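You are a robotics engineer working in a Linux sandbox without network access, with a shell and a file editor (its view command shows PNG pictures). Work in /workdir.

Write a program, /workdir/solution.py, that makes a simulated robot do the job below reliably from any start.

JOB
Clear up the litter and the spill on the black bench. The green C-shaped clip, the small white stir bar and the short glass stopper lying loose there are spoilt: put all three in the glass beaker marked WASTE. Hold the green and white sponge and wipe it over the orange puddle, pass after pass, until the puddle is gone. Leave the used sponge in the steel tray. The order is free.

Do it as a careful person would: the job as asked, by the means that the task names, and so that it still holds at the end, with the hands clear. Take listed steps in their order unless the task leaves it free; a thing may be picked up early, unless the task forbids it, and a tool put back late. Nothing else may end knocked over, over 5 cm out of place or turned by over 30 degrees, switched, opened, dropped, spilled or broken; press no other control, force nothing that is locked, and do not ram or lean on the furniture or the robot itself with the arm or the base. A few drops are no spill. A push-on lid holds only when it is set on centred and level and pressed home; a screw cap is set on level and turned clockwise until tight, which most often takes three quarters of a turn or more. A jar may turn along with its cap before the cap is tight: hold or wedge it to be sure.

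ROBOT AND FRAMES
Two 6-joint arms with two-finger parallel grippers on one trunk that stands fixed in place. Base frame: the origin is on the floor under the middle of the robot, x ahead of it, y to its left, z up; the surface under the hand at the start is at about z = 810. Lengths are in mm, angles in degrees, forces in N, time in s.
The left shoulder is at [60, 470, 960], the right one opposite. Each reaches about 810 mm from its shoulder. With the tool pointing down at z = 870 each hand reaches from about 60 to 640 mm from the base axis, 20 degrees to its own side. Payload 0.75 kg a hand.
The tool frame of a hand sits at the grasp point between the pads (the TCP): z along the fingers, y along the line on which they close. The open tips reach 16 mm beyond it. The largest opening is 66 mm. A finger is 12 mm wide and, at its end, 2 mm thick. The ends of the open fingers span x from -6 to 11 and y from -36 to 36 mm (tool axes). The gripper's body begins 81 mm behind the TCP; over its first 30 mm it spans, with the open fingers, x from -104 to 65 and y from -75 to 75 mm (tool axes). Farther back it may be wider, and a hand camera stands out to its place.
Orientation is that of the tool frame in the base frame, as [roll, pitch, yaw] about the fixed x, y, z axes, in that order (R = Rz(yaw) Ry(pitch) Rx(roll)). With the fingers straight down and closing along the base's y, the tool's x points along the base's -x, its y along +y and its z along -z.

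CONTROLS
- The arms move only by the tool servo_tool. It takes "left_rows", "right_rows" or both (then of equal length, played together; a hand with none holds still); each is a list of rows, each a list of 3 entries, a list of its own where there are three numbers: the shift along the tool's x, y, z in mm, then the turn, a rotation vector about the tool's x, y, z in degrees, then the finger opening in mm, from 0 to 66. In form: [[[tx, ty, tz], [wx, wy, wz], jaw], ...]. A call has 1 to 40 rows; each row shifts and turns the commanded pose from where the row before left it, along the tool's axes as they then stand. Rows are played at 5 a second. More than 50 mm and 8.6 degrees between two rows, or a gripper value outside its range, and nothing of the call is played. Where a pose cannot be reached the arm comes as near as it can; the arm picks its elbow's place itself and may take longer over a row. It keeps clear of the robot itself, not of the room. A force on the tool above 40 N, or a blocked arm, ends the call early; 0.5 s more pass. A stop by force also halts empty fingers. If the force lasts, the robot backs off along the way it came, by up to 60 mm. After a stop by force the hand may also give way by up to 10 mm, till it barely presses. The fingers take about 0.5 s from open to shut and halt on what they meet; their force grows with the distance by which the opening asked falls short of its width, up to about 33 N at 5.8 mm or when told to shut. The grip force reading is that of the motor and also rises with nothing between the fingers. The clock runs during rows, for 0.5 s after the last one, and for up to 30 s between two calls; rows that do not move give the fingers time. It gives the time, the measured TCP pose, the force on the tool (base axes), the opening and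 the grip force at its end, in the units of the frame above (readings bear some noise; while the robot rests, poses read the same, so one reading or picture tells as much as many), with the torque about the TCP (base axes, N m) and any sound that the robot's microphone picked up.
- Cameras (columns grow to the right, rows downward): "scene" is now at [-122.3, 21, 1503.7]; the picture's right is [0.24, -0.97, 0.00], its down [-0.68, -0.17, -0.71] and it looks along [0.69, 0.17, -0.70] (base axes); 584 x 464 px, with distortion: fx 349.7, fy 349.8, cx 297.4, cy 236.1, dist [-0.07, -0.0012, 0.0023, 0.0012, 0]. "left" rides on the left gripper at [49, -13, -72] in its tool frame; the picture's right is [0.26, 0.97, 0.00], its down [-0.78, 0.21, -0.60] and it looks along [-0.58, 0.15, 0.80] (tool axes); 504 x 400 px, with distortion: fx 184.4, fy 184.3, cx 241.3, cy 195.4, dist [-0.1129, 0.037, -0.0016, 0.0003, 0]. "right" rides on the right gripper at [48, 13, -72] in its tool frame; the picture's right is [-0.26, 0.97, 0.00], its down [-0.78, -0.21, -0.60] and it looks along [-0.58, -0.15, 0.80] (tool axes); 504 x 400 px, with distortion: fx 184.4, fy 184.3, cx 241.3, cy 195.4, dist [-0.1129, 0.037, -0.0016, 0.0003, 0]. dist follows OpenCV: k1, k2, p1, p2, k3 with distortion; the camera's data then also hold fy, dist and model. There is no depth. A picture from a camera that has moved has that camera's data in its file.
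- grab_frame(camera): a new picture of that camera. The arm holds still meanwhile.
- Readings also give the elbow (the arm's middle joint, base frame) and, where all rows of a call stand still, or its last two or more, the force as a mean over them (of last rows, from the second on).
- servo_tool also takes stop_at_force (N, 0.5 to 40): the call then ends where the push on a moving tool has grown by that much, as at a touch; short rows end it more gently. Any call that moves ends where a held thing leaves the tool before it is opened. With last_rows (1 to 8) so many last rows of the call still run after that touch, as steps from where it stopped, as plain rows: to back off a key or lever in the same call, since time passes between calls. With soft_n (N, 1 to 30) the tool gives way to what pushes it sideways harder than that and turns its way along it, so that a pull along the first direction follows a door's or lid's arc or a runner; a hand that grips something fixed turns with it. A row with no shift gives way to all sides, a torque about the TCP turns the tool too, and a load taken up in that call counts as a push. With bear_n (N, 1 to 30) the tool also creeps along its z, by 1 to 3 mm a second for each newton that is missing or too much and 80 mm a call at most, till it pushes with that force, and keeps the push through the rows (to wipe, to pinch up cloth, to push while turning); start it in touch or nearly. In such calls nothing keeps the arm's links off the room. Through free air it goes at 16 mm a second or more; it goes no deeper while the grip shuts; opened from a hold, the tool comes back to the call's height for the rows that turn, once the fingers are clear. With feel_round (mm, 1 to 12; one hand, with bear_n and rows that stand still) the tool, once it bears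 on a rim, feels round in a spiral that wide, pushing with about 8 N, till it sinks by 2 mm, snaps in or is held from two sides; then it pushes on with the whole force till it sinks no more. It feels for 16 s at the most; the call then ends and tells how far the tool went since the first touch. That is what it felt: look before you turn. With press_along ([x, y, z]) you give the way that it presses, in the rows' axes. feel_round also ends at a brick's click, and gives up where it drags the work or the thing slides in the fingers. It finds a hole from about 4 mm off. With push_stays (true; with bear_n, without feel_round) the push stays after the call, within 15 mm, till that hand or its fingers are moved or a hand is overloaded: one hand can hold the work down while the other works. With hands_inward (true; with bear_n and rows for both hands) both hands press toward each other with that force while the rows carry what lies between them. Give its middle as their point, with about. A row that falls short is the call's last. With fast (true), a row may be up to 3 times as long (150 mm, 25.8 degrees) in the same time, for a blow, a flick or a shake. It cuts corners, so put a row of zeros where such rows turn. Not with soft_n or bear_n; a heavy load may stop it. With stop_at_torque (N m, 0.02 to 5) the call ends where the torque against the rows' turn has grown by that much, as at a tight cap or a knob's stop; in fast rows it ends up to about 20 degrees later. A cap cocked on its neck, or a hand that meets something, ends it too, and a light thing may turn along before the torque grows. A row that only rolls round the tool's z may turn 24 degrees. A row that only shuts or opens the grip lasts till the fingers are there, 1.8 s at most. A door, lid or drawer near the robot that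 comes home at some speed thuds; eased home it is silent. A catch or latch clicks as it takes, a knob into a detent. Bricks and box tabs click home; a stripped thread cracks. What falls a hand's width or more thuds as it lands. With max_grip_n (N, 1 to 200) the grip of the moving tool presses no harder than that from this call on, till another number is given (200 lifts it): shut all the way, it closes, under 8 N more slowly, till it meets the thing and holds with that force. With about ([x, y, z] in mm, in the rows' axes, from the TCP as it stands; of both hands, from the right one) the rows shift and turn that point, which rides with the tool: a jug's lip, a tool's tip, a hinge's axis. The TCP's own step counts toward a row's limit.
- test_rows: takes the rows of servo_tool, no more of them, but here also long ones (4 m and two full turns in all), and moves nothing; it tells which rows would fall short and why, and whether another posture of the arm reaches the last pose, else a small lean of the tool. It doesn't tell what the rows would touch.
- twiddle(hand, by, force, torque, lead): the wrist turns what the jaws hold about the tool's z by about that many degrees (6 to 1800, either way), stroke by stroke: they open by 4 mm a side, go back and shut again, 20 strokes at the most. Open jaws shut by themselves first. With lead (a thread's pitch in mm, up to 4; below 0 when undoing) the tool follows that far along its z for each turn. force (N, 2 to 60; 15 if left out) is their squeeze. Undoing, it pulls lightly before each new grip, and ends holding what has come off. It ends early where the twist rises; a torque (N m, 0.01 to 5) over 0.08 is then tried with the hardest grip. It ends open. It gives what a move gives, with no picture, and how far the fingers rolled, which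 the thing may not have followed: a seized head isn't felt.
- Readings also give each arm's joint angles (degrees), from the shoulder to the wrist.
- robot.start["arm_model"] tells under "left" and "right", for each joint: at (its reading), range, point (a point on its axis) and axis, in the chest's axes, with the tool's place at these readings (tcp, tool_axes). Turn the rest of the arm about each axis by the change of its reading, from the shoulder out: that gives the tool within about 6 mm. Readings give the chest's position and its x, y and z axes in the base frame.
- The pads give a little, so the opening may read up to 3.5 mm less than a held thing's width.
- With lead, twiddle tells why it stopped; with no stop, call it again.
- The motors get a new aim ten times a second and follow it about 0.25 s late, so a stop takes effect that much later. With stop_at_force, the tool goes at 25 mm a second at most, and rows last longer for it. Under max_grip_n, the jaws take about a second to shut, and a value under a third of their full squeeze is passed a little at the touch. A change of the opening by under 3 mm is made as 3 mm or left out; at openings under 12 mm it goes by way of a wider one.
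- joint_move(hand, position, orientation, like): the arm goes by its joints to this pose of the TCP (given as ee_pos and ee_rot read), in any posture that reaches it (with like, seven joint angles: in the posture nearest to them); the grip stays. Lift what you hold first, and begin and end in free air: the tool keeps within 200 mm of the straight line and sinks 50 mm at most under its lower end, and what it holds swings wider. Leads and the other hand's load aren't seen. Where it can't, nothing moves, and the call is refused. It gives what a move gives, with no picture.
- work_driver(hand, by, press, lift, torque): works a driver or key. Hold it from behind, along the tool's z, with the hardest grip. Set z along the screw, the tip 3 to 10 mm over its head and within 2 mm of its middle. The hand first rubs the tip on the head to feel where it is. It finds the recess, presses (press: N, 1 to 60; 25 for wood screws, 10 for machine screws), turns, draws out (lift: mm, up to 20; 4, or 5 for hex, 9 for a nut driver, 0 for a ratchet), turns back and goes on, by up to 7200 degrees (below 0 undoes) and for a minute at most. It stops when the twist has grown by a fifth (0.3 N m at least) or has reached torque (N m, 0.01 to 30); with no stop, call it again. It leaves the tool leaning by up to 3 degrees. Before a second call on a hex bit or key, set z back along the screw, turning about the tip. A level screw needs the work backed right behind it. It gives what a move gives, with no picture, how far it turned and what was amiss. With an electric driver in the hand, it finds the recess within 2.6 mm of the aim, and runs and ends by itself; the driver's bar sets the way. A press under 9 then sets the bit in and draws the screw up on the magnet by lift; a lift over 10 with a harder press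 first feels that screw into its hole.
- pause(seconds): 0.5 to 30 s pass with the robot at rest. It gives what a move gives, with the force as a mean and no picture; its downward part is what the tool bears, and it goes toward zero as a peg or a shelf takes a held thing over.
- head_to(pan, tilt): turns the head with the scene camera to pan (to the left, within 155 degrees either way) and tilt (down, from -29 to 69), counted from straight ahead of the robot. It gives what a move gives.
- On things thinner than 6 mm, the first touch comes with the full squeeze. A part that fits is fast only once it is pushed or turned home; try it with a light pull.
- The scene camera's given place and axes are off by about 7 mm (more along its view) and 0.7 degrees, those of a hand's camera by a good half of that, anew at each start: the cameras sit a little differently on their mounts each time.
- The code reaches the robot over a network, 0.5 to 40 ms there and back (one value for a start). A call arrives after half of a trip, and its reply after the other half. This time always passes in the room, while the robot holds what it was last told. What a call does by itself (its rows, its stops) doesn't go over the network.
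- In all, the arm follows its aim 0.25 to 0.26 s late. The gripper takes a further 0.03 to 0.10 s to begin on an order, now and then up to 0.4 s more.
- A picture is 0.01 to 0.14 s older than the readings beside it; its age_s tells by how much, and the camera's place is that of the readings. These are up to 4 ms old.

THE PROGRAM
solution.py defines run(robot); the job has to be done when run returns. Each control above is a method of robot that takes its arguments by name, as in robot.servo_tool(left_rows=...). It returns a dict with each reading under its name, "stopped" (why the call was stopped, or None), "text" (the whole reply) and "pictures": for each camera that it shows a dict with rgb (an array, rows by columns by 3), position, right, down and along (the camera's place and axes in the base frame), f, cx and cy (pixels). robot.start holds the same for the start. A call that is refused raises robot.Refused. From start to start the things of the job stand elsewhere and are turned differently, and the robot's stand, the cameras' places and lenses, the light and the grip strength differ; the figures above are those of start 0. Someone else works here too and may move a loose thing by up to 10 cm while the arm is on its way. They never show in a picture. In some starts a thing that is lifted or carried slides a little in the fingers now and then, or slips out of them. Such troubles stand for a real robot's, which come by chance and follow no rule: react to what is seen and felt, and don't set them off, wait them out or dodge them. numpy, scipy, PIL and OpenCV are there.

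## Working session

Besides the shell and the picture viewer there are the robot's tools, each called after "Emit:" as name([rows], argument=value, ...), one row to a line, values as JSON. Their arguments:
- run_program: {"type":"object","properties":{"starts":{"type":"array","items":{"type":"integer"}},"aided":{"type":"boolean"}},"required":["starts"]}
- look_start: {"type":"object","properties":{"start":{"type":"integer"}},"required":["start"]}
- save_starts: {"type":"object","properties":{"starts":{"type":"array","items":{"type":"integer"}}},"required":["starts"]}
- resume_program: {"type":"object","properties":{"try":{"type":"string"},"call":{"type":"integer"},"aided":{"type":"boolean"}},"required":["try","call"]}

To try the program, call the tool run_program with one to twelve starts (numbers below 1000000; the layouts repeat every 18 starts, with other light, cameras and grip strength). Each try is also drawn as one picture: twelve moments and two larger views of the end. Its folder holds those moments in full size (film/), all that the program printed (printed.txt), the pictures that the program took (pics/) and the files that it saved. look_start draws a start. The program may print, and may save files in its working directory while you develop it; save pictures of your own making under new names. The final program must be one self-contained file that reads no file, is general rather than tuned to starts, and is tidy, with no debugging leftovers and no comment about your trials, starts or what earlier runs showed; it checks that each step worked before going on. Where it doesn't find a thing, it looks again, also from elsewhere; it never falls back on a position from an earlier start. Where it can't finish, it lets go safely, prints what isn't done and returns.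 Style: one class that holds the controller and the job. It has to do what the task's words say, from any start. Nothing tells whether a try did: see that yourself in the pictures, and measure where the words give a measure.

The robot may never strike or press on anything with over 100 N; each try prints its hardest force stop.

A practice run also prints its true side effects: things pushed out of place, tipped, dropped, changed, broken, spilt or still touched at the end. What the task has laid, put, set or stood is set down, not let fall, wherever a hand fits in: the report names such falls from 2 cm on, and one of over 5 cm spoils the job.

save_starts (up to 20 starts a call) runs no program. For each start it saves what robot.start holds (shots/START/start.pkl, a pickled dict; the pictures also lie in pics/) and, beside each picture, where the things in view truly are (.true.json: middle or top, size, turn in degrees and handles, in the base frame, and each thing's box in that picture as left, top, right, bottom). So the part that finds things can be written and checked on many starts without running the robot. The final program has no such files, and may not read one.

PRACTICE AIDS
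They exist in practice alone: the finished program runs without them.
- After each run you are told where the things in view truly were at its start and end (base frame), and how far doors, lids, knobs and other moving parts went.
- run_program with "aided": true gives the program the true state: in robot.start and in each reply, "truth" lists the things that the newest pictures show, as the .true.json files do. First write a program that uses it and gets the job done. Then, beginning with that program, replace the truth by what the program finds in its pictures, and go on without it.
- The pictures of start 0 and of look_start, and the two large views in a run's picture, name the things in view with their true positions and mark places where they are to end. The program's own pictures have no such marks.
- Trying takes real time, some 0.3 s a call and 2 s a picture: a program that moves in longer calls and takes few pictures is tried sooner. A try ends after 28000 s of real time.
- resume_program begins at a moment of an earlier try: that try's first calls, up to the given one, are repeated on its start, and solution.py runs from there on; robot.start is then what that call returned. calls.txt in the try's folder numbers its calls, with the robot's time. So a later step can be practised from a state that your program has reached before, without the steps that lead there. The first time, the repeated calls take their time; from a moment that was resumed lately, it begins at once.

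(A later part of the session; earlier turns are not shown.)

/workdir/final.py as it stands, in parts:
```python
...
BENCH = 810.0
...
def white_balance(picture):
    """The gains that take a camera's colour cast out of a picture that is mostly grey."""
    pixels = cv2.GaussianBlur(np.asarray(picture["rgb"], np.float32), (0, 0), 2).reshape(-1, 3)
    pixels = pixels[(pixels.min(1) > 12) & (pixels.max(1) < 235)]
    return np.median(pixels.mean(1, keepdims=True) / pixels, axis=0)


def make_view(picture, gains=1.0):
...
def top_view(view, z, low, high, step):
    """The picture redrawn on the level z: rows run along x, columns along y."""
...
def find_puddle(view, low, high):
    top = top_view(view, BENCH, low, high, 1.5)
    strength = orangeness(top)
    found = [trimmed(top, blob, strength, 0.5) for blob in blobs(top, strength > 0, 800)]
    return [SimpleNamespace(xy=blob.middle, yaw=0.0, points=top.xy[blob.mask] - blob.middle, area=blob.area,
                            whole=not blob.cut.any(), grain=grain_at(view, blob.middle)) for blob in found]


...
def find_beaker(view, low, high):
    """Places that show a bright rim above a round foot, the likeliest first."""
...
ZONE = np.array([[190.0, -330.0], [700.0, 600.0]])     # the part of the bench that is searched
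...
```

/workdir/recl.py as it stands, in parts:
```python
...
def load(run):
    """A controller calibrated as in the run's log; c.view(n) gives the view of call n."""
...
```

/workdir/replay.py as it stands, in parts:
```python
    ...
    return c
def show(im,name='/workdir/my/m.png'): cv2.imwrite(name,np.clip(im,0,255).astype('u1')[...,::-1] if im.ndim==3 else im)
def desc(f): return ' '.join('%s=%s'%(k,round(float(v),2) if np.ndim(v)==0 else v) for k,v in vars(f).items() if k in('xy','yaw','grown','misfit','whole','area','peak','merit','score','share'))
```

Emit:
run_program(starts=[200,201,202,203,204,205,206,207,208,209,210,211])

```text
start 200: the program ran to its end; ended at 265 s after 209 calls; force stops 0; side effects: none; picture: runs/025_start200/film.png
truly, at the start (base frame, mm): joint clip middle [296.0, 166.0, 816.0], turned 41.0 degrees; waste beaker middle [575.0, 268.0, 863.0], turned -98.0 degrees; stir bar middle [385.0, 122.0, 814.0], turned 126.0 degrees; glass stopper middle [345.0, 53.0, 828.0], turned -156.0 degrees; sponge middle [275.0, 258.0, 826.0]; steel tray top [305.0, -100.0, 813.0], turned -90.0 degrees; steel tray middle [305.0, -100.0, 831.0], turned -90.0 degrees; calculator plus key middle [509.0, 36.0, 826.0], slid to -0.0 (shut 0.0, open 2.0); glass rod middle [496.0, -135.0, 813.0], turned -150.0 degrees; glass rod middle [508.0, -105.0, 813.0], turned -153.0 degrees; calculator equals key middle [513.0, 65.0, 826.0], slid to -0.0 (shut 0.0, open 2.0); glass rod middle [520.0, -75.0, 813.0], turned -156.0 degrees; calculator minus key middle [532.0, 33.0, 828.0], slid to -0.0 (shut 0.0, open 2.0); calculator point key middle [517.0, 94.0, 826.0], slid to -0.0 (shut 0.0, open 2.0); calculator 3 key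 middle [536.0, 62.0, 828.0], slid to -0.0 (shut 0.0, open 2.0); calculator times key middle [555.0, 30.0, 830.0], slid to -0.0 (shut 0.0, open 2.0)
truly, at the end (base frame, mm): joint clip middle [594.0, 277.0, 828.0], turned -140.0 degrees; waste beaker middle [579.0, 267.0, 863.0], turned -98.0 degrees; stir bar middle [600.0, 263.0, 820.0], turned 89.0 degrees; glass stopper middle [560.0, 265.0, 832.0], turned -102.0 degrees; sponge middle [303.0, -85.0, 830.0]; steel tray top [305.0, -100.0, 813.0], turned -90.0 degrees; calculator 0 key middle [521.0, 123.0, 826.0], slid to -0.0 (shut 0.0, open 2.0); calculator point key middle [517.0, 94.0, 826.0], slid to -0.0 (shut 0.0, open 2.0); calculator 1 key middle [545.0, 120.0, 828.0], slid to -0.0 (shut 0.0, open 2.0); calculator 2 key middle [540.0, 91.0, 828.0], slid to -0.0 (shut 0.0, open 2.0); calculator equals key middle [513.0, 65.0, 826.0], slid to -0.0 (shut 0.0, open 2.0); calculator 4 key middle [568.0, 117.0, 830.0], slid to -0.0 (shut 0.0, open 2.0); calculator 3 key middle [536.0, 62.0, 828.0], slid to -0.0 (shut 0.0, open 2.0); calculator 5 key middle [564.0, 88.0, 830.0], slid to -0.0 (shut 0.0, open 2.0); calculator plus key middle [509.0, 36.0, 826.0], slid to -0.0 (shut 0.0, open 2.0); calculator 7 key middle [591.0, 113.0, 832.0], slid to -0.0 (shut 0.0, open 2.0)
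truly, parts that move: calculator plus key slides from 0 (shut) to 2 (open) mm: -0 at the start, -0 to -0 on the way, -0 at the end; calculator equals key slides from 0 (shut) to 2 (open) mm: -0 at the start, -0 to -0 on the way, -0 at the end; calculator minus key slides from 0 (shut) to 2 (open) mm: -0 at the start, -0 to -0 on the way, -0 at the end; calculator point key slides from 0 (shut) to 2 (open) mm: -0 at the start, -0 to -0 on the way, -0 at the end; calculator 3 key slides from 0 (shut) to 2 (open) mm: -0 at the start, -0 to -0 on the way, -0 at the end; calculator times key slides from 0 (shut) to 2 (open) mm: -0 at the start, -0 to -0 on the way, -0 at the end; calculator 0 key slides from 0 (shut) to 2 (open) mm: -0 at the start, -0 to -0 on the way, -0 at the end; calculator 1 key slides from 0 (shut) to 2 (open) mm: -0 at the start, -0 to -0 on the way, -0 at the end
All done.

start 201: the program ran to its end; ended at 279 s after 228 calls; force stops 0; side effects: none; picture: runs/025_start201/film.png
truly, at the start (base frame, mm): joint clip middle [405.0, 120.0, 816.0], turned -49.0 degrees; waste beaker middle [412.0, 356.0, 863.0], turned 179.0 degrees; stir bar middle [382.0, 48.0, 814.0], turned 78.0 degrees; glass stopper middle [266.0, 63.0, 828.0], turned 14.0 degrees; sponge middle [282.0, 221.0, 826.0]; steel tray top [305.0, -100.0, 813.0], turned -90.0 degrees; drying frame middle [520.0, -672.0, 928.0], turned -90.0 degrees; calculator 0 key middle [521.0, 123.0, 826.0], slid to -0.0 (shut 0.0, open 2.0)
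truly, at the end (base frame, mm): joint clip middle [429.0, 342.0, 820.0], turned -156.0 degrees; waste beaker middle [418.0, 354.0, 863.0], turned 179.0 degrees; stir bar middle [417.0, 384.0, 818.0], turned 3.0 degrees; glass stopper middle [402.0, 358.0, 832.0], turned 59.0 degrees; sponge middle [316.0, -83.0, 830.0]; steel tray top [305.0, -100.0, 813.0], turned -90.0 degrees; calculator 0 key middle [521.0, 123.0, 826.0], slid to -0.0 (shut 0.0, open 2.0); calculator point key middle [517.0, 94.0, 826.0], slid to -0.0 (shut 0.0, open 2.0); calculator 1 key middle [545.0, 120.0, 828.0], slid to -0.0 (shut 0.0, open 2.0); calculator 2 key middle [540.0, 91.0, 828.0], slid to -0.0 (shut 0.0, open 2.0); calculator equals key middle [513.0, 65.0, 826.0], slid to -0.0 (shut 0.0, open 2.0); calculator 4 key middle [568.0, 117.0, 830.0], slid to -0.0 (shut 0.0, open 2.0); calculator 5 key middle [564.0, 88.0, 830.0], slid to -0.0 (shut 0.0, open 2.0); calculator 3 key middle [536.0, 62.0, 828.0], slid to -0.0 (shut 0.0, open 2.0); calculator 7 key middle [591.0, 114.0, 832.0], slid to -0.0 (shut 0.0, open 2.0); calculator plus key middle [509.0, 36.0, 826.0], slid to -0.0 (shut 0.0, open 2.0)
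truly, parts that move: calculator 0 key slides from 0 (shut) to 2 (open) mm: -0 at the start, -0 to -0 on the way, -0 at the end; calculator 1 key slides from 0 (shut) to 2 (open) mm: -0 at the start, -0 to -0 on the way, -0 at the end; calculator point key slides from 0 (shut) to 2 (open) mm: -0 at the start, -0 to -0 on the way, -0 at the end; calculator 4 key slides from 0 (shut) to 2 (open) mm: -0 at the start, -0 to -0 on the way, -0 at the end; calculator 2 key slides from 0 (shut) to 2 (open) mm: -0 at the start, -0 to -0 on the way, -0 at the end; calculator 7 key slides from 0 (shut) to 2 (open) mm: -0 at the start, -0 to -0 on the way, -0 at the end; calculator equals key slides from 0 (shut) to 2 (open) mm: -0 at the start, -0 to -0 on the way, -0 at the end; calculator 5 key slides from 0 (shut) to 2 (open) mm: -0 at the start, -0 to -0 on the way, -0 at the end
All done.

start 202: the program ran to its end; ended at 248 s after 205 calls; force stops 0; side effects: none; picture: runs/025_start202/film.png
truly, at the start (base frame, mm): joint clip middle [311.0, 181.0, 816.0], turned 32.0 degrees; waste beaker middle [552.0, 287.0, 863.0], turned 89.0 degrees; stir bar middle [361.0, 93.0, 814.0], turned -29.0 degrees; glass stopper middle [273.0, 65.0, 828.0], turned 42.0 degrees; sponge middle [272.0, 339.0, 826.0]; steel tray top [305.0, -100.0, 813.0], turned -90.0 degrees; drying frame middle [520.0, -672.0, 928.0], turned -90.0 degrees; calculator 0 key middle [521.0, 123.0, 826.0], slid to -0.0 (shut 0.0, open 2.0); calculator point key middle [517.0, 94.0, 826.0], slid to -0.0 (shut 0.0, open 2.0); calculator 1 key middle [545.0, 120.0, 828.0], slid to -0.0 (shut 0.0, open 2.0)
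truly, at the end (base frame, mm): joint clip middle [536.0, 301.0, 820.0], turned -6.0 degrees; waste beaker middle [550.0, 288.0, 863.0], turned 89.0 degrees; stir bar middle [560.0, 307.0, 818.0], turned 49.0 degrees; glass stopper middle [555.0, 276.0, 832.0], turned 103.0 degrees; sponge middle [307.0, -86.0, 830.0]; steel tray top [305.0, -100.0, 813.0], turned -90.0 degrees; calculator 0 key middle [521.0, 123.0, 826.0], slid to -0.0 (shut 0.0, open 2.0); calculator point key middle [517.0, 94.0, 826.0], slid to -0.0 (shut 0.0, open 2.0); calculator 1 key middle [545.0, 120.0, 828.0], slid to -0.0 (shut 0.0, open 2.0); calculator 2 key middle [540.0, 91.0, 828.0], slid to -0.0 (shut 0.0, open 2.0); calculator equals key middle [513.0, 65.0, 826.0], slid to -0.0 (shut 0.0, open 2.0); calculator 4 key middle [568.0, 117.0, 830.0], slid to -0.0 (shut 0.0, open 2.0); calculator 5 key middle [564.0, 88.0, 830.0], slid to -0.0 (shut 0.0, open 2.0); calculator 3 key middle [536.0, 62.0, 828.0], slid to -0.0 (shut 0.0, open 2.0); calculator 7 key middle [591.0, 114.0, 832.0], slid to -0.0 (shut 0.0, open 2.0); calculator plus key middle [509.0, 36.0, 826.0], slid to -0.0 (shut 0.0, open 2.0)
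truly, parts that move: calculator 0 key slides from 0 (shut) to 2 (open) mm: -0 at the start, -0 to -0 on the way, -0 at the end; calculator point key slides from 0 (shut) to 2 (open) mm: -0 at the start, -0 to -0 on the way, -0 at the end; calculator 1 key slides from 0 (shut) to 2 (open) mm: -0 at the start, -0 to -0 on the way, -0 at the end; calculator 4 key slides from 0 (shut) to 2 (open) mm: -0 at the start, -0 to -0 on the way, -0 at the end; calculator 2 key slides from 0 (shut) to 2 (open) mm: -0 at the start, -0 to -0 on the way, -0 at the end; calculator equals key slides from 0 (shut) to 2 (open) mm: -0 at the start, -0 to -0 on the way, -0 at the end; calculator 5 key slides from 0 (shut) to 2 (open) mm: -0 at the start, -0 to -0 on the way, -0 at the end; calculator 3 key slides from 0 (shut) to 2 (open) mm: -0 at the start, -0 to -0 on the way, -0 at the end
All done.

start 203: the program ran to its end; ended at 297 s after 234 calls; force stops 0; side effects: none; picture: runs/025_start203/film.png
truly, at the start (base frame, mm): joint clip middle [302.0, 129.0, 816.0], turned 57.0 degrees; waste beaker middle [424.0, 312.0, 863.0], turned -42.0 degrees; stir bar middle [367.0, 54.0, 814.0], turned 67.0 degrees; glass stopper middle [266.0, 71.0, 828.0], turned 35.0 degrees; sponge middle [276.0, 299.0, 826.0]; steel tray top [305.0, -150.0, 813.0], turned -90.0 degrees; steel tray middle [305.0, -150.0, 831.0], turned -90.0 degrees; calculator plus key middle [509.0, -14.0, 826.0], slid to -0.0 (shut 0.0, open 2.0); calculator equals key middle [513.0, 15.0, 826.0], slid to -0.0 (shut 0.0, open 2.0); calculator point key middle [517.0, 44.0, 826.0], slid to -0.0 (shut 0.0, open 2.0); calculator minus key middle [532.0, -17.0, 828.0], slid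 to -0.0 (shut 0.0, open 2.0); calculator 3 key middle [536.0, 12.0, 828.0], slid to -0.0 (shut 0.0, open 2.0); calculator 0 key middle [521.0, 73.0, 826.0], slid to -0.0 (shut 0.0, open 2.0); calculator 2 key middle [540.0, 41.0, 828.0], slid to -0.0 (shut 0.0, open 2.0); calculator times key middle [555.0, -20.0, 830.0], slid to -0.0 (shut 0.0, open 2.0); glass rod middle [520.0, -125.0, 813.0], turned -156.0 degrees
truly, at the end (base frame, mm): joint clip middle [436.0, 290.0, 828.0], turned -175.0 degrees; waste beaker middle [425.0, 312.0, 863.0], turned -42.0 degrees; glass stopper middle [427.0, 314.0, 832.0], turned 69.0 degrees; sponge middle [305.0, -137.0, 830.0]; steel tray top [305.0, -150.0, 813.0], turned -90.0 degrees; calculator 0 key middle [521.0, 73.0, 826.0], slid to -0.0 (shut 0.0, open 2.0); calculator 1 key middle [545.0, 70.0, 828.0], slid to -0.0 (shut 0.0, open 2.0); calculator point key middle [517.0, 44.0, 826.0], slid to -0.0 (shut 0.0, open 2.0); calculator 4 key middle [568.0, 67.0, 830.0], slid to -0.0 (shut 0.0, open 2.0); calculator 2 key middle [540.0, 41.0, 828.0], slid to -0.0 (shut 0.0, open 2.0); calculator equals key middle [513.0, 15.0, 826.0], slid to -0.0 (shut 0.0, open 2.0); calculator 5 key middle [564.0, 38.0, 830.0], slid to -0.0 (shut 0.0, open 2.0); calculator 7 key middle [591.0, 64.0, 832.0], slid to -0.0 (shut 0.0, open 2.0); calculator 3 key middle [536.0, 12.0, 828.0], slid to -0.0 (shut 0.0, open 2.0); calculator 8 key middle [587.0, 35.0, 832.0], slid to -0.0 (shut 0.0, open 2.0); calculator plus key middle [509.0, -14.0, 826.0], slid to -0.0 (shut 0.0, open 2.0)
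truly, parts that move: calculator plus key slides from 0 (shut) to 2 (open) mm: -0 at the start, -0 to -0 on the way, -0 at the end; calculator equals key slides from 0 (shut) to 2 (open) mm: -0 at the start, -0 to -0 on the way, -0 at the end; calculator point key slides from 0 (shut) to 2 (open) mm: -0 at the start, -0 to -0 on the way, -0 at the end; calculator minus key slides from 0 (shut) to 2 (open) mm: -0 at the start, -0 to -0 on the way, -0 at the end; calculator 3 key slides from 0 (shut) to 2 (open) mm: -0 at the start, -0 to -0 on the way, -0 at the end; calculator 0 key slides from 0 (shut) to 2 (open) mm: -0 at the start, -0 to -0 on the way, -0 at the end; calculator 2 key slides from 0 (shut) to 2 (open) mm: -0 at the start, -0 to -0 on the way, -0 at the end; calculator times key slides from 0 (shut) to 2 (open) mm: -0 at the start, -0 to -0 on the way, -0 at the end
All done.

start 204: the program ran to its end; ended at 259 s after 211 calls; force stops 0; side effects: none; picture: runs/025_start204/film.png
truly, at the start (base frame, mm): joint clip middle [306.0, 59.0, 816.0], turned -98.0 degrees; waste beaker middle [551.0, 279.0, 863.0], turned -156.0 degrees; stir bar middle [263.0, 127.0, 814.0], turned 149.0 degrees; glass stopper middle [321.0, 123.0, 828.0], turned 87.0 degrees; sponge middle [333.0, 347.0, 826.0]; steel tray top [305.0, -150.0, 813.0], turned -90.0 degrees; steel tray middle [305.0, -150.0, 831.0], turned -90.0 degrees; calculator plus key middle [509.0, -14.0, 826.0], slid to -0.0 (shut 0.0, open 2.0); calculator equals key middle [513.0, 15.0, 826.0], slid to -0.0 (shut 0.0, open 2.0); calculator point key middle [517.0, 44.0, 826.0], slid to -0.0 (shut 0.0, open 2.0); calculator minus key middle [532.0, -17.0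, 828.0], slid to -0.0 (shut 0.0, open 2.0); calculator 3 key middle [536.0, 12.0, 828.0], slid to -0.0 (shut 0.0, open 2.0); calculator 0 key middle [521.0, 73.0, 826.0], slid to -0.0 (shut 0.0, open 2.0); calculator 2 key middle [540.0, 41.0, 828.0], slid to -0.0 (shut 0.0, open 2.0); glass rod middle [520.0, -125.0, 813.0], turned -156.0 degrees; calculator times key middle [555.0, -20.0, 830.0], slid to -0.0 (shut 0.0, open 2.0)
truly, at the end (base frame, mm): joint clip middle [564.0, 266.0, 820.0], turned 129.0 degrees; waste beaker middle [554.0, 277.0, 863.0], turned -156.0 degrees; stir bar middle [577.0, 294.0, 818.0], turned -48.0 degrees; glass stopper middle [546.0, 293.0, 832.0], turned 123.0 degrees; sponge middle [303.0, -131.0, 830.0]; steel tray top [305.0, -150.0, 813.0], turned -90.0 degrees; calculator 0 key middle [521.0, 73.0, 826.0], slid to -0.0 (shut 0.0, open 2.0); calculator 1 key middle [545.0, 70.0, 828.0], slid to -0.0 (shut 0.0, open 2.0); calculator point key middle [517.0, 44.0, 826.0], slid to -0.0 (shut 0.0, open 2.0); calculator 4 key middle [568.0, 67.0, 830.0], slid to -0.0 (shut 0.0, open 2.0); calculator 2 key middle [540.0, 41.0, 828.0], slid to -0.0 (shut 0.0, open 2.0); calculator equals key middle [513.0, 15.0, 826.0], slid to -0.0 (shut 0.0, open 2.0); calculator 5 key middle [564.0, 38.0, 830.0], slid to -0.0 (shut 0.0, open 2.0); calculator 7 key middle [591.0, 64.0, 832.0], slid to -0.0 (shut 0.0, open 2.0); calculator 3 key middle [536.0, 12.0, 828.0], slid to -0.0 (shut 0.0, open 2.0); calculator plus key middle [509.0, -14.0, 826.0], slid to -0.0 (shut 0.0, open 2.0)
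truly, parts that move: calculator plus key slides from 0 (shut) to 2 (open) mm: -0 at the start, -0 to -0 on the way, -0 at the end; calculator equals key slides from 0 (shut) to 2 (open) mm: -0 at the start, -0 to -0 on the way, -0 at the end; calculator point key slides from 0 (shut) to 2 (open) mm: -0 at the start, -0 to -0 on the way, -0 at the end; calculator minus key slides from 0 (shut) to 2 (open) mm: -0 at the start, -0 to -0 on the way, -0 at the end; calculator 3 key slides from 0 (shut) to 2 (open) mm: -0 at the start, -0 to -0 on the way, -0 at the end; calculator 0 key slides from 0 (shut) to 2 (open) mm: -0 at the start, -0 to -0 on the way, -0 at the end; calculator 2 key slides from 0 (shut) to 2 (open) mm: -0 at the start, -0 to -0 on the way, -0 at the end; calculator times key slides from 0 (shut) to 2 (open) mm: -0 at the start, -0 to -0 on the way, -0 at the end
All done.

start 205: the program ran to its end; ended at 258 s after 206 calls; force stops 0; side effects: none; picture: runs/025_start205/film.png
truly, at the start (base frame, mm): joint clip middle [253.0, 229.0, 816.0], turned 1.0 degrees; waste beaker middle [497.0, 290.0, 863.0], turned 85.0 degrees; stir bar middle [307.0, 174.0, 814.0], turned 3.0 degrees; glass stopper middle [308.0, 2.0, 828.0], turned 132.0 degrees; sponge middle [301.0, 345.0, 826.0]; steel tray top [305.0, -150.0, 813.0], turned -90.0 degrees; drying frame middle [520.0, -722.0, 928.0], turned -90.0 degrees
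truly, at the end (base frame, mm): joint clip middle [479.0, 286.0, 828.0], turned -78.0 degrees; waste beaker middle [497.0, 290.0, 863.0], turned 85.0 degrees; stir bar middle [520.0, 296.0, 818.0], turned 136.0 degrees; glass stopper middle [504.0, 283.0, 832.0], turned -172.0 degrees; sponge middle [304.0, -134.0, 830.0]; steel tray top [305.0, -150.0, 813.0], turned -90.0 degrees; calculator 0 key middle [521.0, 73.0, 826.0], slid to -0.0 (shut 0.0, open 2.0); calculator 1 key middle [545.0, 70.0, 828.0], slid to -0.0 (shut 0.0, open 2.0); calculator point key middle [517.0, 44.0, 826.0], slid to -0.0 (shut 0.0, open 2.0); calculator 4 key middle [568.0, 67.0, 830.0], slid to -0.0 (shut 0.0, open 2.0); calculator 2 key middle [540.0, 41.0, 828.0], slid to -0.0 (shut 0.0, open 2.0); calculator equals key middle [513.0, 15.0, 826.0], slid to -0.0 (shut 0.0, open 2.0); calculator 5 key middle [564.0, 38.0, 830.0], slid to -0.0 (shut 0.0, open 2.0); calculator 7 key middle [591.0, 64.0, 832.0], slid to -0.0 (shut 0.0, open 2.0); calculator 3 key middle [536.0, 12.0, 828.0], slid to -0.0 (shut 0.0, open 2.0); calculator plus key middle [509.0, -14.0, 826.0], slid to -0.0 (shut 0.0, open 2.0)
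truly, parts that move: calculator 0 key slides from 0 (shut) to 2 (open) mm: -0 at the start, -0 to -0 on the way, -0 at the end; calculator 1 key slides from 0 (shut) to 2 (open) mm: -0 at the start, -0 to -0 on the way, -0 at the end; calculator point key slides from 0 (shut) to 2 (open) mm: -0 at the start, -0 to -0 on the way, -0 at the end; calculator 4 key slides from 0 (shut) to 2 (open) mm: -0 at the start, -0 to -0 on the way, -0 at the end; calculator 2 key slides from 0 (shut) to 2 (open) mm: -0 at the start, -0 to -0 on the way, -0 at the end; calculator 5 key slides from 0 (shut) to 2 (open) mm: -0 at the start, -0 to -0 on the way, -0 at the end; calculator equals key slides from 0 (shut) to 2 (open) mm: -0 at the start, -0 to -0 on the way, -0 at the end; calculator 3 key slides from 0 (shut) to 2 (open) mm: -0 at the start, -0 to -0 on the way, -0 at the end
All done.

start 206: the program ran to its end; ended at 264 s after 213 calls; force stops 0; side effects: none; picture: runs/025_start206/film.png
truly, at the start (base frame, mm): joint clip middle [294.0, 90.0, 816.0], turned -147.0 degrees; waste beaker middle [573.0, 211.0, 863.0], turned -140.0 degrees; stir bar middle [324.0, 144.0, 814.0], turned -69.0 degrees; glass stopper middle [425.0, 72.0, 828.0], turned -33.0 degrees; sponge middle [361.0, 319.0, 826.0]; steel tray top [305.0, -150.0, 813.0], turned -90.0 degrees; record sheet middle [525.0, 525.0, 810.0], its own corners [[382.0, 638.0, 810.0], [371.0, 428.0, 810.0], [668.0, 412.0, 810.0], [679.0, 622.0, 810.0]], 100% lying open; drying frame middle [520.0, -722.0, 928.0], turned -90.0 degrees; crystallising dish middle [765.0, 468.0, 1156.0], turned -153.0 degrees; wide-mouth bottle middle [740.0, 360.0, 917.0], turned -130.0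 degrees; measuring cylinder middle [735.0, 482.0, 890.0], turned -130.0 degrees; dropping bottle middle [793.0, 548.0, 1182.0], turned -139.0 degrees; dropper middle [793.0, 548.0, 1209.0], turned -139.0 degrees
truly, at the end (base frame, mm): joint clip middle [591.0, 202.0, 828.0], turned 139.0 degrees; waste beaker middle [573.0, 208.0, 863.0], turned -140.0 degrees; sponge middle [300.0, -127.0, 830.0]; steel tray top [305.0, -150.0, 813.0], turned -90.0 degrees; calculator 0 key middle [521.0, 73.0, 826.0], slid to -0.0 (shut 0.0, open 2.0); calculator 1 key middle [545.0, 70.0, 828.0], slid to -0.0 (shut 0.0, open 2.0); calculator point key middle [517.0, 44.0, 826.0], slid to -0.0 (shut 0.0, open 2.0); calculator 4 key middle [568.0, 67.0, 830.0], slid to -0.0 (shut 0.0, open 2.0); calculator 2 key middle [540.0, 41.0, 828.0], slid to -0.0 (shut 0.0, open 2.0); calculator equals key middle [513.0, 15.0, 826.0], slid to -0.0 (shut 0.0, open 2.0); calculator 5 key middle [564.0, 38.0, 830.0], slid to -0.0 (shut 0.0, open 2.0); calculator 7 key middle [591.0, 64.0, 832.0], slid to -0.0 (shut 0.0, open 2.0); calculator 3 key middle [536.0, 12.0, 828.0], slid to -0.0 (shut 0.0, open 2.0); calculator plus key middle [509.0, -14.0, 826.0], slid to -0.0 (shut 0.0, open 2.0); calculator 8 key middle [587.0, 35.0, 832.0], slid to -0.0 (shut 0.0, open 2.0); calculator clear key middle [614.0, 60.0, 834.0], slid to -0.0 (shut 0.0, open 2.0)
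truly, parts that move: calculator 0 key slides from 0 (shut) to 2 (open) mm: -0 at the start, -0 to -0 on the way, -0 at the end; calculator 1 key slides from 0 (shut) to 2 (open) mm: -0 at the start, -0 to -0 on the way, -0 at the end; calculator point key slides from 0 (shut) to 2 (open) mm: -0 at the start, -0 to -0 on the way, -0 at the end; calculator 4 key slides from 0 (shut) to 2 (open) mm: -0 at the start, -0 to -0 on the way, -0 at the end; calculator 2 key slides from 0 (shut) to 2 (open) mm: -0 at the start, -0 to -0 on the way, -0 at the end; calculator 7 key slides from 0 (shut) to 2 (open) mm: -0 at the start, -0 to -0 on the way, -0 at the end; calculator 5 key slides from 0 (shut) to 2 (open) mm: -0 at the start, -0 to -0 on the way, -0 at the end; calculator equals key slides from 0 (shut) to 2 (open) mm: -0 at the start, -0 to -0 on the way, -0 at the end
All done.

start 207: the program ran to its end; ended at 260 s after 210 calls; force stops 0; side effects: none; picture: runs/025_start207/film.png
truly, at the start (base frame, mm): joint clip middle [304.0, 208.0, 816.0], turned 69.0 degrees; waste beaker middle [605.0, 268.0, 863.0], turned -18.0 degrees; stir bar middle [371.0, 134.0, 814.0], turned 126.0 degrees; glass stopper middle [452.0, 83.0, 828.0], turned -117.0 degrees; sponge middle [344.0, 408.0, 826.0]; steel tray top [355.0, -100.0, 813.0], turned -90.0 degrees; drying frame middle [570.0, -672.0, 928.0], turned -90.0 degrees; calculator 0 key middle [571.0, 123.0, 826.0], slid to -0.0 (shut 0.0, open 2.0); calculator point key middle [567.0, 94.0, 826.0], slid to -0.0 (shut 0.0, open 2.0); calculator 1 key middle [595.0, 120.0, 828.0], slid to -0.0 (shut 0.0, open 2.0); calculator equals key middle [563.0, 65.0, 826.0], slid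 to -0.0 (shut 0.0, open 2.0); calculator 2 key middle [590.0, 91.0, 828.0], slid to -0.0 (shut 0.0, open 2.0); calculator 4 key middle [618.0, 117.0, 830.0], slid to -0.0 (shut 0.0, open 2.0); calculator plus key middle [559.0, 36.0, 826.0], slid to -0.0 (shut 0.0, open 2.0); calculator 3 key middle [586.0, 62.0, 828.0], slid to -0.0 (shut 0.0, open 2.0); calculator 5 key middle [614.0, 88.0, 830.0], slid to -0.0 (shut 0.0, open 2.0)
truly, at the end (base frame, mm): joint clip middle [590.0, 283.0, 829.0], turned -91.0 degrees; waste beaker middle [605.0, 268.0, 863.0], turned -18.0 degrees; stir bar middle [589.0, 248.0, 818.0], turned 164.0 degrees; glass stopper middle [608.0, 266.0, 832.0], turned -92.0 degrees; sponge middle [352.0, -75.0, 830.0]; steel tray top [355.0, -100.0, 813.0], turned -90.0 degrees; calculator 0 key middle [571.0, 123.0, 826.0], slid to -0.0 (shut 0.0, open 2.0); calculator point key middle [567.0, 94.0, 826.0], slid to -0.0 (shut 0.0, open 2.0); calculator 1 key middle [595.0, 120.0, 828.0], slid to -0.0 (shut 0.0, open 2.0); calculator equals key middle [563.0, 65.0, 826.0], slid to -0.0 (shut 0.0, open 2.0); calculator 2 key middle [590.0, 91.0, 828.0], slid to -0.0 (shut 0.0, open 2.0); calculator 4 key middle [618.0, 117.0, 830.0], slid to -0.0 (shut 0.0, open 2.0); calculator 3 key middle [586.0, 62.0, 828.0], slid to -0.0 (shut 0.0, open 2.0); calculator plus key middle [559.0, 36.0, 826.0], slid to -0.0 (shut 0.0, open 2.0); calculator 5 key middle [614.0, 88.0, 830.0], slid to -0.0 (shut 0.0, open 2.0); calculator 7 key middle [641.0, 114.0, 832.0], slid to -0.0 (shut 0.0, open 2.0)
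truly, parts that move: calculator 0 key slides from 0 (shut) to 2 (open) mm: -0 at the start, -0 to -0 on the way, -0 at the end; calculator point key slides from 0 (shut) to 2 (open) mm: -0 at the start, -0 to -0 on the way, -0 at the end; calculator 1 key slides from 0 (shut) to 2 (open) mm: -0 at the start, -0 to -0 on the way, -0 at the end; calculator equals key slides from 0 (shut) to 2 (open) mm: -0 at the start, -0 to -0 on the way, -0 at the end; calculator 2 key slides from 0 (shut) to 2 (open) mm: -0 at the start, -0 to -0 on the way, -0 at the end; calculator 4 key slides from 0 (shut) to 2 (open) mm: -0 at the start, -0 to -0 on the way, -0 at the end; calculator plus key slides from 0 (shut) to 2 (open) mm: -0 at the start, -0 to -0 on the way, -0 at the end; calculator 3 key slides from 0 (shut) to 2 (open) mm: -0 at the start, -0 to -0 on the way, -0 at the end
All done.

start 208: the program ran to its end; ended at 251 s after 208 calls; force stops 0; side effects: none; picture: runs/025_start208/film.png
truly, at the start (base frame, mm): joint clip middle [268.0, 251.0, 816.0], turned -167.0 degrees; waste beaker middle [560.0, 305.0, 863.0], turned 52.0 degrees; stir bar middle [347.0, 69.0, 814.0], turned 31.0 degrees; glass stopper middle [253.0, 183.0, 828.0], turned 180.0 degrees; sponge middle [336.0, 375.0, 826.0]; steel tray top [305.0, -100.0, 813.0], turned -90.0 degrees; drying frame middle [520.0, -672.0, 928.0], turned -90.0 degrees; record sheet middle [525.0, 575.0, 810.0], its own corners [[382.0, 688.0, 810.0], [371.0, 478.0, 810.0], [668.0, 462.0, 810.0], [679.0, 672.0, 810.0]], 100% lying open; crystallising dish middle [765.0, 518.0, 1156.0], turned -153.0 degrees
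truly, at the end (base frame, mm): joint clip middle [571.0, 323.0, 820.0], turned 96.0 degrees; waste beaker middle [563.0, 306.0, 863.0], turned 53.0 degrees; stir bar middle [567.0, 322.0, 825.0], turned -35.0 degrees; glass stopper middle [549.0, 299.0, 832.0], turned -137.0 degrees; sponge middle [302.0, -83.0, 830.0]; steel tray top [305.0, -100.0, 813.0], turned -90.0 degrees; calculator 0 key middle [521.0, 123.0, 826.0], slid to -0.0 (shut 0.0, open 2.0); calculator 1 key middle [545.0, 120.0, 828.0], slid to -0.0 (shut 0.0, open 2.0); calculator point key middle [517.0, 94.0, 826.0], slid to -0.0 (shut 0.0, open 2.0); calculator 2 key middle [540.0, 91.0, 828.0], slid to -0.0 (shut 0.0, open 2.0); calculator 4 key middle [568.0, 117.0, 830.0], slid to -0.0 (shut 0.0, open 2.0); calculator equals key middle [513.0, 65.0, 826.0], slid to -0.0 (shut 0.0, open 2.0); calculator 5 key middle [564.0, 88.0, 830.0], slid to -0.0 (shut 0.0, open 2.0); calculator 3 key middle [536.0, 62.0, 828.0], slid to -0.0 (shut 0.0, open 2.0); calculator 7 key middle [591.0, 114.0, 832.0], slid to -0.0 (shut 0.0, open 2.0); calculator plus key middle [509.0, 36.0, 826.0], slid to -0.0 (shut 0.0, open 2.0)
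truly, parts that move: calculator 0 key slides from 0 (shut) to 2 (open) mm: -0 at the start, -0 to -0 on the way, -0 at the end; calculator 1 key slides from 0 (shut) to 2 (open) mm: -0 at the start, -0 to -0 on the way, -0 at the end; calculator point key slides from 0 (shut) to 2 (open) mm: -0 at the start, -0 to -0 on the way, -0 at the end; calculator 2 key slides from 0 (shut) to 2 (open) mm: -0 at the start, -0 to -0 on the way, -0 at the end; calculator equals key slides from 0 (shut) to 2 (open) mm: -0 at the start, -0 to -0 on the way, -0 at the end; calculator 5 key slides from 0 (shut) to 2 (open) mm: -0 at the start, -0 to -0 on the way, -0 at the end; calculator 3 key slides from 0 (shut) to 2 (open) mm: -0 at the start, -0 to -0 on the way, -0 at the end; calculator 6 key slides from 0 (shut) to 2 (open) mm: -0 at the start, -0 to -0 on the way, -0 at the end
All done.

start 209: the program ran to its end; ended at 257 s after 210 calls; force stops 0; side effects: none; picture: runs/025_start209/film.png
truly, at the start (base frame, mm): joint clip middle [329.0, 332.0, 816.0], turned 60.0 degrees; waste beaker middle [597.0, 244.0, 863.0], turned -37.0 degrees; stir bar middle [417.0, 132.0, 814.0], turned -3.0 degrees; glass stopper middle [343.0, 65.0, 828.0], turned 137.0 degrees; sponge middle [459.0, 360.0, 826.0]; steel tray top [355.0, -100.0, 813.0], turned -90.0 degrees; drying frame middle [570.0, -672.0, 928.0], turned -90.0 degrees; record sheet middle [575.0, 575.0, 810.0], its own corners [[432.0, 688.0, 810.0], [421.0, 478.0, 810.0], [718.0, 462.0, 810.0], [729.0, 672.0, 810.0]], 100% lying open; crystallising dish middle [815.0, 518.0, 1156.0], turned -153.0 degrees
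truly, at the end (base frame, mm): joint clip middle [580.0, 253.0, 820.0], turned 118.0 degrees; waste beaker middle [597.0, 246.0, 863.0], turned -37.0 degrees; stir bar middle [607.0, 266.0, 818.0], turned 148.0 degrees; sponge middle [349.0, -81.0, 830.0]; steel tray top [355.0, -100.0, 813.0], turned -90.0 degrees; calculator 0 key middle [571.0, 123.0, 826.0], slid to -0.0 (shut 0.0, open 2.0); calculator point key middle [567.0, 94.0, 826.0], slid to -0.0 (shut 0.0, open 2.0); calculator 1 key middle [595.0, 120.0, 828.0], slid to -0.0 (shut 0.0, open 2.0); calculator equals key middle [563.0, 65.0, 826.0], slid to -0.0 (shut 0.0, open 2.0); calculator 2 key middle [590.0, 91.0, 828.0], slid to -0.0 (shut 0.0, open 2.0); calculator 4 key middle [618.0, 117.0, 830.0], slid to -0.0 (shut 0.0, open 2.0); calculator 3 key middle [586.0, 62.0, 828.0], slid to -0.0 (shut 0.0, open 2.0); calculator plus key middle [559.0, 36.0, 826.0], slid to -0.0 (shut 0.0, open 2.0); calculator 5 key middle [614.0, 88.0, 830.0], slid to -0.0 (shut 0.0, open 2.0); calculator 7 key middle [641.0, 114.0, 832.0], slid to -0.0 (shut 0.0, open 2.0); calculator minus key middle [582.0, 33.0, 828.0], slid to -0.0 (shut 0.0, open 2.0)
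truly, parts that move: calculator point key slides from 0 (shut) to 2 (open) mm: -0 at the start, -0 to -0 on the way, -0 at the end; calculator equals key slides from 0 (shut) to 2 (open) mm: -0 at the start, -0 to -0 on the way, -0 at the end; calculator plus key slides from 0 (shut) to 2 (open) mm: -0 at the start, -0 to -0 on the way, -0 at the end; calculator minus key slides from 0 (shut) to 2 (open) mm: -0 at the start, -0 to -0 on the way, -0 at the end; calculator times key slides from 0 (shut) to 2 (open) mm: -0 at the start, -0 to -0 on the way, -0 at the end; calculator clear key slides from 0 (shut) to 2 (open) mm: -0 at the start, -0 to -0 on the way, -0 at the end; calculator 0 key slides from 0 (shut) to 2 (open) mm: -0 at the start, -0 to -0 on the way, -0 at the end; calculator 3 key slides from 0 (shut) to 2 (open) mm: -0 at the start, -0 to -0 on the way, -0 at the end
All done.

start 210: the program ran to its end; ended at 287 s after 228 calls; force stops 0; side effects: none; picture: runs/025_start210/film.png
truly, at the start (base frame, mm): joint clip middle [252.0, 106.0, 816.0], turned -178.0 degrees; waste beaker middle [513.0, 273.0, 863.0], turned 147.0 degrees; stir bar middle [325.0, 166.0, 814.0], turned 150.0 degrees; glass stopper middle [275.0, 29.0, 828.0], turned 176.0 degrees; sponge middle [310.0, 327.0, 826.0]; steel tray top [305.0, -150.0, 813.0], turned -90.0 degrees; drying frame middle [520.0, -722.0, 928.0], turned -90.0 degrees
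truly, at the end (base frame, mm): joint clip middle [525.0, 270.0, 824.0], turned 159.0 degrees; waste beaker middle [514.0, 273.0, 863.0], turned 146.0 degrees; stir bar middle [511.0, 270.0, 818.0], turned -89.0 degrees; glass stopper middle [498.0, 273.0, 827.0], turned 10.0 degrees; sponge middle [305.0, -136.0, 830.0]; steel tray top [305.0, -149.0, 813.0], turned -90.0 degrees; calculator 0 key middle [521.0, 73.0, 826.0], slid to -0.0 (shut 0.0, open 2.0); calculator 1 key middle [545.0, 70.0, 828.0], slid to -0.0 (shut 0.0, open 2.0); calculator point key middle [517.0, 44.0, 826.0], slid to -0.0 (shut 0.0, open 2.0); calculator 4 key middle [568.0, 67.0, 830.0], slid to -0.0 (shut 0.0, open 2.0); calculator 2 key middle [540.0, 41.0, 828.0], slid to -0.0 (shut 0.0, open 2.0); calculator equals key middle [513.0, 15.0, 826.0], slid to -0.0 (shut 0.0, open 2.0); calculator 7 key middle [591.0, 64.0, 832.0], slid to -0.0 (shut 0.0, open 2.0); calculator 5 key middle [564.0, 38.0, 830.0], slid to -0.0 (shut 0.0, open 2.0); calculator 3 key middle [536.0, 12.0, 828.0], slid to -0.0 (shut 0.0, open 2.0); calculator 8 key middle [587.0, 35.0, 832.0], slid to -0.0 (shut 0.0, open 2.0)
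truly, parts that move: calculator 0 key slides from 0 (shut) to 2 (open) mm: -0 at the start, -0 to -0 on the way, -0 at the end; calculator 1 key slides from 0 (shut) to 2 (open) mm: -0 at the start, -0 to -0 on the way, -0 at the end; calculator point key slides from 0 (shut) to 2 (open) mm: -0 at the start, -0 to -0 on the way, -0 at the end; calculator 4 key slides from 0 (shut) to 2 (open) mm: -0 at the start, -0 to -0 on the way, -0 at the end; calculator 2 key slides from 0 (shut) to 2 (open) mm: -0 at the start, -0 to -0 on the way, -0 at the end; calculator 5 key slides from 0 (shut) to 2 (open) mm: -0 at the start, -0 to -0 on the way, -0 at the end; calculator equals key slides from 0 (shut) to 2 (open) mm: -0 at the start, -0 to -0 on the way, -0 at the end; calculator 3 key slides from 0 (shut) to 2 (open) mm: -0 at the start, -0 to -0 on the way, -0 at the end
All done.

start 211: the program ran to its end; ended at 278 s after 227 calls; force stops 0; side effects: none; picture: runs/025_start211/film.png
truly, at the start (base frame, mm): joint clip middle [315.0, 107.0, 816.0], turned 94.0 degrees; waste beaker middle [494.0, 256.0, 863.0], turned 99.0 degrees; stir bar middle [405.0, 79.0, 814.0], turned 168.0 degrees; glass stopper middle [259.0, 77.0, 828.0], turned 91.0 degrees; sponge middle [294.0, 209.0, 826.0]; steel tray top [305.0, -150.0, 813.0], turned -90.0 degrees; steel tray middle [305.0, -150.0, 831.0], turned -90.0 degrees; calculator plus key middle [509.0, -14.0, 826.0], slid to -0.0 (shut 0.0, open 2.0); calculator equals key middle [513.0, 15.0, 826.0], slid to -0.0 (shut 0.0, open 2.0); calculator minus key middle [532.0, -17.0, 828.0], slid to -0.0 (shut 0.0, open 2.0); calculator point key middle [517.0, 44.0, 826.0], slid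 to -0.0 (shut 0.0, open 2.0); calculator 3 key middle [536.0, 12.0, 828.0], slid to -0.0 (shut 0.0, open 2.0); glass rod middle [520.0, -125.0, 813.0], turned -156.0 degrees; glass rod middle [508.0, -155.0, 813.0], turned -153.0 degrees; glass rod middle [496.0, -185.0, 813.0], turned -150.0 degrees; calculator times key middle [555.0, -20.0, 830.0], slid to -0.0 (shut 0.0, open 2.0)
truly, at the end (base frame, mm): joint clip middle [509.0, 243.0, 820.0], turned -101.0 degrees; waste beaker middle [496.0, 253.0, 863.0], turned 99.0 degrees; stir bar middle [507.0, 238.0, 818.0], turned -116.0 degrees; glass stopper middle [488.0, 268.0, 832.0], turned 129.0 degrees; sponge middle [300.0, -128.0, 830.0]; steel tray top [305.0, -150.0, 813.0], turned -90.0 degrees; calculator 0 key middle [521.0, 73.0, 826.0], slid to -0.0 (shut 0.0, open 2.0); calculator 1 key middle [545.0, 70.0, 828.0], slid to -0.0 (shut 0.0, open 2.0); calculator point key middle [517.0, 44.0, 826.0], slid to -0.0 (shut 0.0, open 2.0); calculator 4 key middle [568.0, 67.0, 830.0], slid to -0.0 (shut 0.0, open 2.0); calculator 2 key middle [540.0, 41.0, 828.0], slid to -0.0 (shut 0.0, open 2.0); calculator equals key middle [513.0, 15.0, 826.0], slid to -0.0 (shut 0.0, open 2.0); calculator 5 key middle [564.0, 38.0, 830.0], slid to -0.0 (shut 0.0, open 2.0); calculator 7 key middle [591.0, 63.0, 832.0], slid to -0.0 (shut 0.0, open 2.0); calculator 3 key middle [536.0, 12.0, 828.0], slid to -0.0 (shut 0.0, open 2.0); calculator plus key middle [509.0, -14.0, 826.0], slid to -0.0 (shut 0.0, open 2.0)
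truly, parts that move: calculator plus key slides from 0 (shut) to 2 (open) mm: -0 at the start, -0 to -0 on the way, -0 at the end; calculator equals key slides from 0 (shut) to 2 (open) mm: -0 at the start, -0 to -0 on the way, -0 at the end; calculator minus key slides from 0 (shut) to 2 (open) mm: -0 at the start, -0 to -0 on the way, -0 at the end; calculator point key slides from 0 (shut) to 2 (open) mm: -0 at the start, -0 to -0 on the way, -0 at the end; calculator 3 key slides from 0 (shut) to 2 (open) mm: -0 at the start, -0 to -0 on the way, -0 at the end; calculator times key slides from 0 (shut) to 2 (open) mm: -0 at the start, -0 to -0 on the way, -0 at the end; calculator 0 key slides from 0 (shut) to 2 (open) mm: -0 at the start, -0 to -0 on the way, -0 at the end; calculator 1 key slides from 0 (shut) to 2 (open) mm: -0 at the start, -0 to -0 on the way, -0 at the end
All done.
```

```bash
cd /workdir && ls runs/025_start203 runs/025_start203/film; ls runs/025_start203/pics | grep png | tr '\n' ' '; echo; cat runs/025_start203/pics/$(ls runs/025_start203/pics | grep scene.json | tail -1); echo; sed -n '1,4p;30,42p' runs/025_start203/calls.txt | cut -c1-200; for s in 200 201 202 203 204 205 206 207 208 209 210 211; do echo -n "$s: "; ls runs/025_start$s/pics | grep png | sed 's/.*_//;s/.png//' | cut -c1 | tr -d '\n'; echo; done
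```

```text
runs/025_start203:
calls.txt
film
film.png
pics
printed.txt
solution.py

runs/025_start203/film:
00_0s.png
01_20s.png
02_48s.png
03_67s.png
04_89s.png
05_113s.png
06_140s.png
07_175s.png
08_209s.png
09_241s.png
10_271s.png
11_297s.png
000_left.png 000_right.png 000_scene.png 006_left.png 008_left.png 011_scene.png 013_left.png 015_left.png 018_left.png 022_left.png 024_left.png 026_left.png 041_left.png 043_left.png 056_left.png 058_left.png 060_left.png 076_left.png 079_left.png 092_left.png 094_left.png 096_left.png 117_left.png 119_left.png 129_scene.png 131_left.png 133_left.png 137_left.png 141_left.png 143_left.png 145_left.png 160_left.png 168_scene.png 222_scene.png 242_scene.png 245_scene.png 247_scene.png 255_left.png 261_scene.png 263_left.png 265_left.png 267_left.png 
{"position": [-126.6, 17.1, 1495.9], "right": [0.2081, -0.9781, 0.0], "down": [-0.7494, -0.1595, -0.6426], "along": [0.6286, 0.1337, -0.7662], "f": 338.5, "cx": 297.4, "cy": 236.1, "fy": 338.6, "dist": [-0.07, -0.0012, 0.0023, 0.0012, 0], "model": "radial", "age_s": 0.043}
1 2.8 s servo_tool
2 3.9 s head_to
3 6.4 s servo_tool
4 7.8 s servo_tool
30 43.1 s servo_tool
31 44.6 s servo_tool
32 46.0 s servo_tool
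33 48.3 s servo_tool
34 48.3 s grab_frame
35 49.5 s servo_tool
36 49.6 s grab_frame
37 50.9 s servo_tool
38 52.0 s servo_tool
39 52.9 s servo_tool
40 53.9 s servo_tool
41 55.4 s servo_tool
42 56.9 s servo_tool
200: lrsllsllllllllllllllllllslllllllsssslslll
201: lrsllslllllllllllllllllllllslllllllsssslslll
202: lrsllsllllllllllllllllllslllllllsssslslll
203: lrsllsllllllllllllllllllslllllllssssslslll
204: lrsllsllllllllllllllllllslllllllsssslslll
205: lrsllsllllllllllllllllllslllllllsssslslll
206: lrsllsllllllllllllllllllslllllllsssslslll
207: lrsllsllllllllllllllllllslllllllsssslslll
208: lrsllslllllllllllllllllllslllllllsssslslll
209: lrsllsllllllllllllllllllslllllllsssslslll
210: lrsllslllllllllllslllllllllllllslllllllsssslslll
211: lrsllsllllllllllllllllllslllllllsssslslll
```

```bash
cd /workdir && cat > endview2.py <<'EOF'
# endview2.py run : from the pictures of a clean run: bench at the start, at the end, puddle's place at the end, beaker
import sys,glob,json,cv2,numpy as np
from final import *
def view(f):
    p=json.load(open(f[:-3]+'json'));p['rgb']=cv2.imread(f)[:,:,::-1];return make_view(p,white_balance(p))
ims=[]
for d in sorted(glob.glob('runs/'+sys.argv[1]+'*')):
    sc=sorted(glob.glob(d+'/pics/*_scene.png'));a,b=view(sc[1]),view(sc[-1])
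    xy=max(find_puddle(a,*ZONE),key=lambda f:f.area).xy
    bk=max(find_beaker(b,*ZONE),key=lambda f:f.score*f.share).xy
    col=[np.clip(top_view(v,BENCH,xy-75,xy+75,1.2).rgb*g,0,255) for v,g in ((a,1.5),(b,3))]
    col.append(np.clip(top_view(b,BENCH+12,bk-50,bk+50,0.8).rgb*1.6,0,255))
    col.append(np.clip(top_view(b,BENCH,np.array([190.,-280]),np.array([690.,480]),4).rgb*1.5,0,255).transpose(1,0,2)[::-1])
    im=np.vstack([x[:125,:125] for x in col[:3]]+[col[3][:190,:125]]).astype('u1').copy();cv2.putText(im,d.split('start')[1],(3,15),0,0.5,(255,255,0),1);ims.append(im)
cv2.imwrite('my/m.png',np.hstack(ims)[:,:,::-1])
EOF
python3 endview2.py 025
```

```text
(no output)
```

View /workdir/my/m.png

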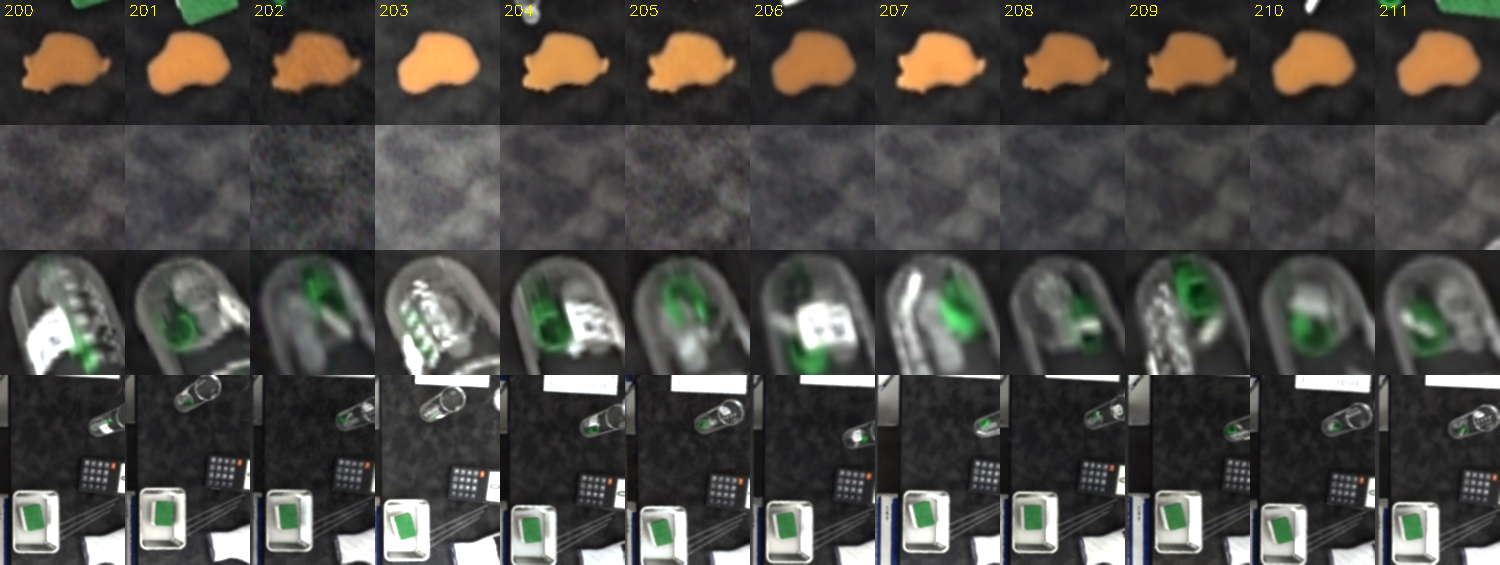

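```bash
cd /workdir && cat > /tmp/q2.py <<'EOF'
import sys,glob,json,cv2,numpy as np
rows=[]
for s in (203,206,209):
    fs=sorted(glob.glob('runs/025_start%d/pics/*.png'%s))
    k=[i for i,f in enumerate(fs) if f.endswith('scene.png')][2]
    sel=[fs[k-1]]+fs[k+1:k+4]
    rows.append(np.hstack([cv2.resize(cv2.imread(f),(378,300),interpolation=cv2.INTER_AREA) for f in sel]))
fs=sorted(glob.glob('runs/025_start210/pics/*.png'));print([f.split('/')[-1] for f in fs[:24]])
rows.append(np.hstack([cv2.resize(cv2.imread(f),(378,300),interpolation=cv2.INTER_AREA) for f in (fs[14],fs[15],fs[16],fs[18])]))
cv2.imwrite('my/t2.png',np.vstack(rows))
EOF
python3 /tmp/q2.py
```

```text
['000_left.png', '000_right.png', '000_scene.png', '005_left.png', '007_left.png', '009_scene.png', '011_left.png', '013_left.png', '016_left.png', '020_left.png', '022_left.png', '024_left.png', '041_left.png', '043_left.png', '055_left.png', '057_left.png', '059_left.png', '064_scene.png', '066_left.png', '068_left.png', '071_left.png', '075_left.png', '077_left.png', '079_left.png']
```

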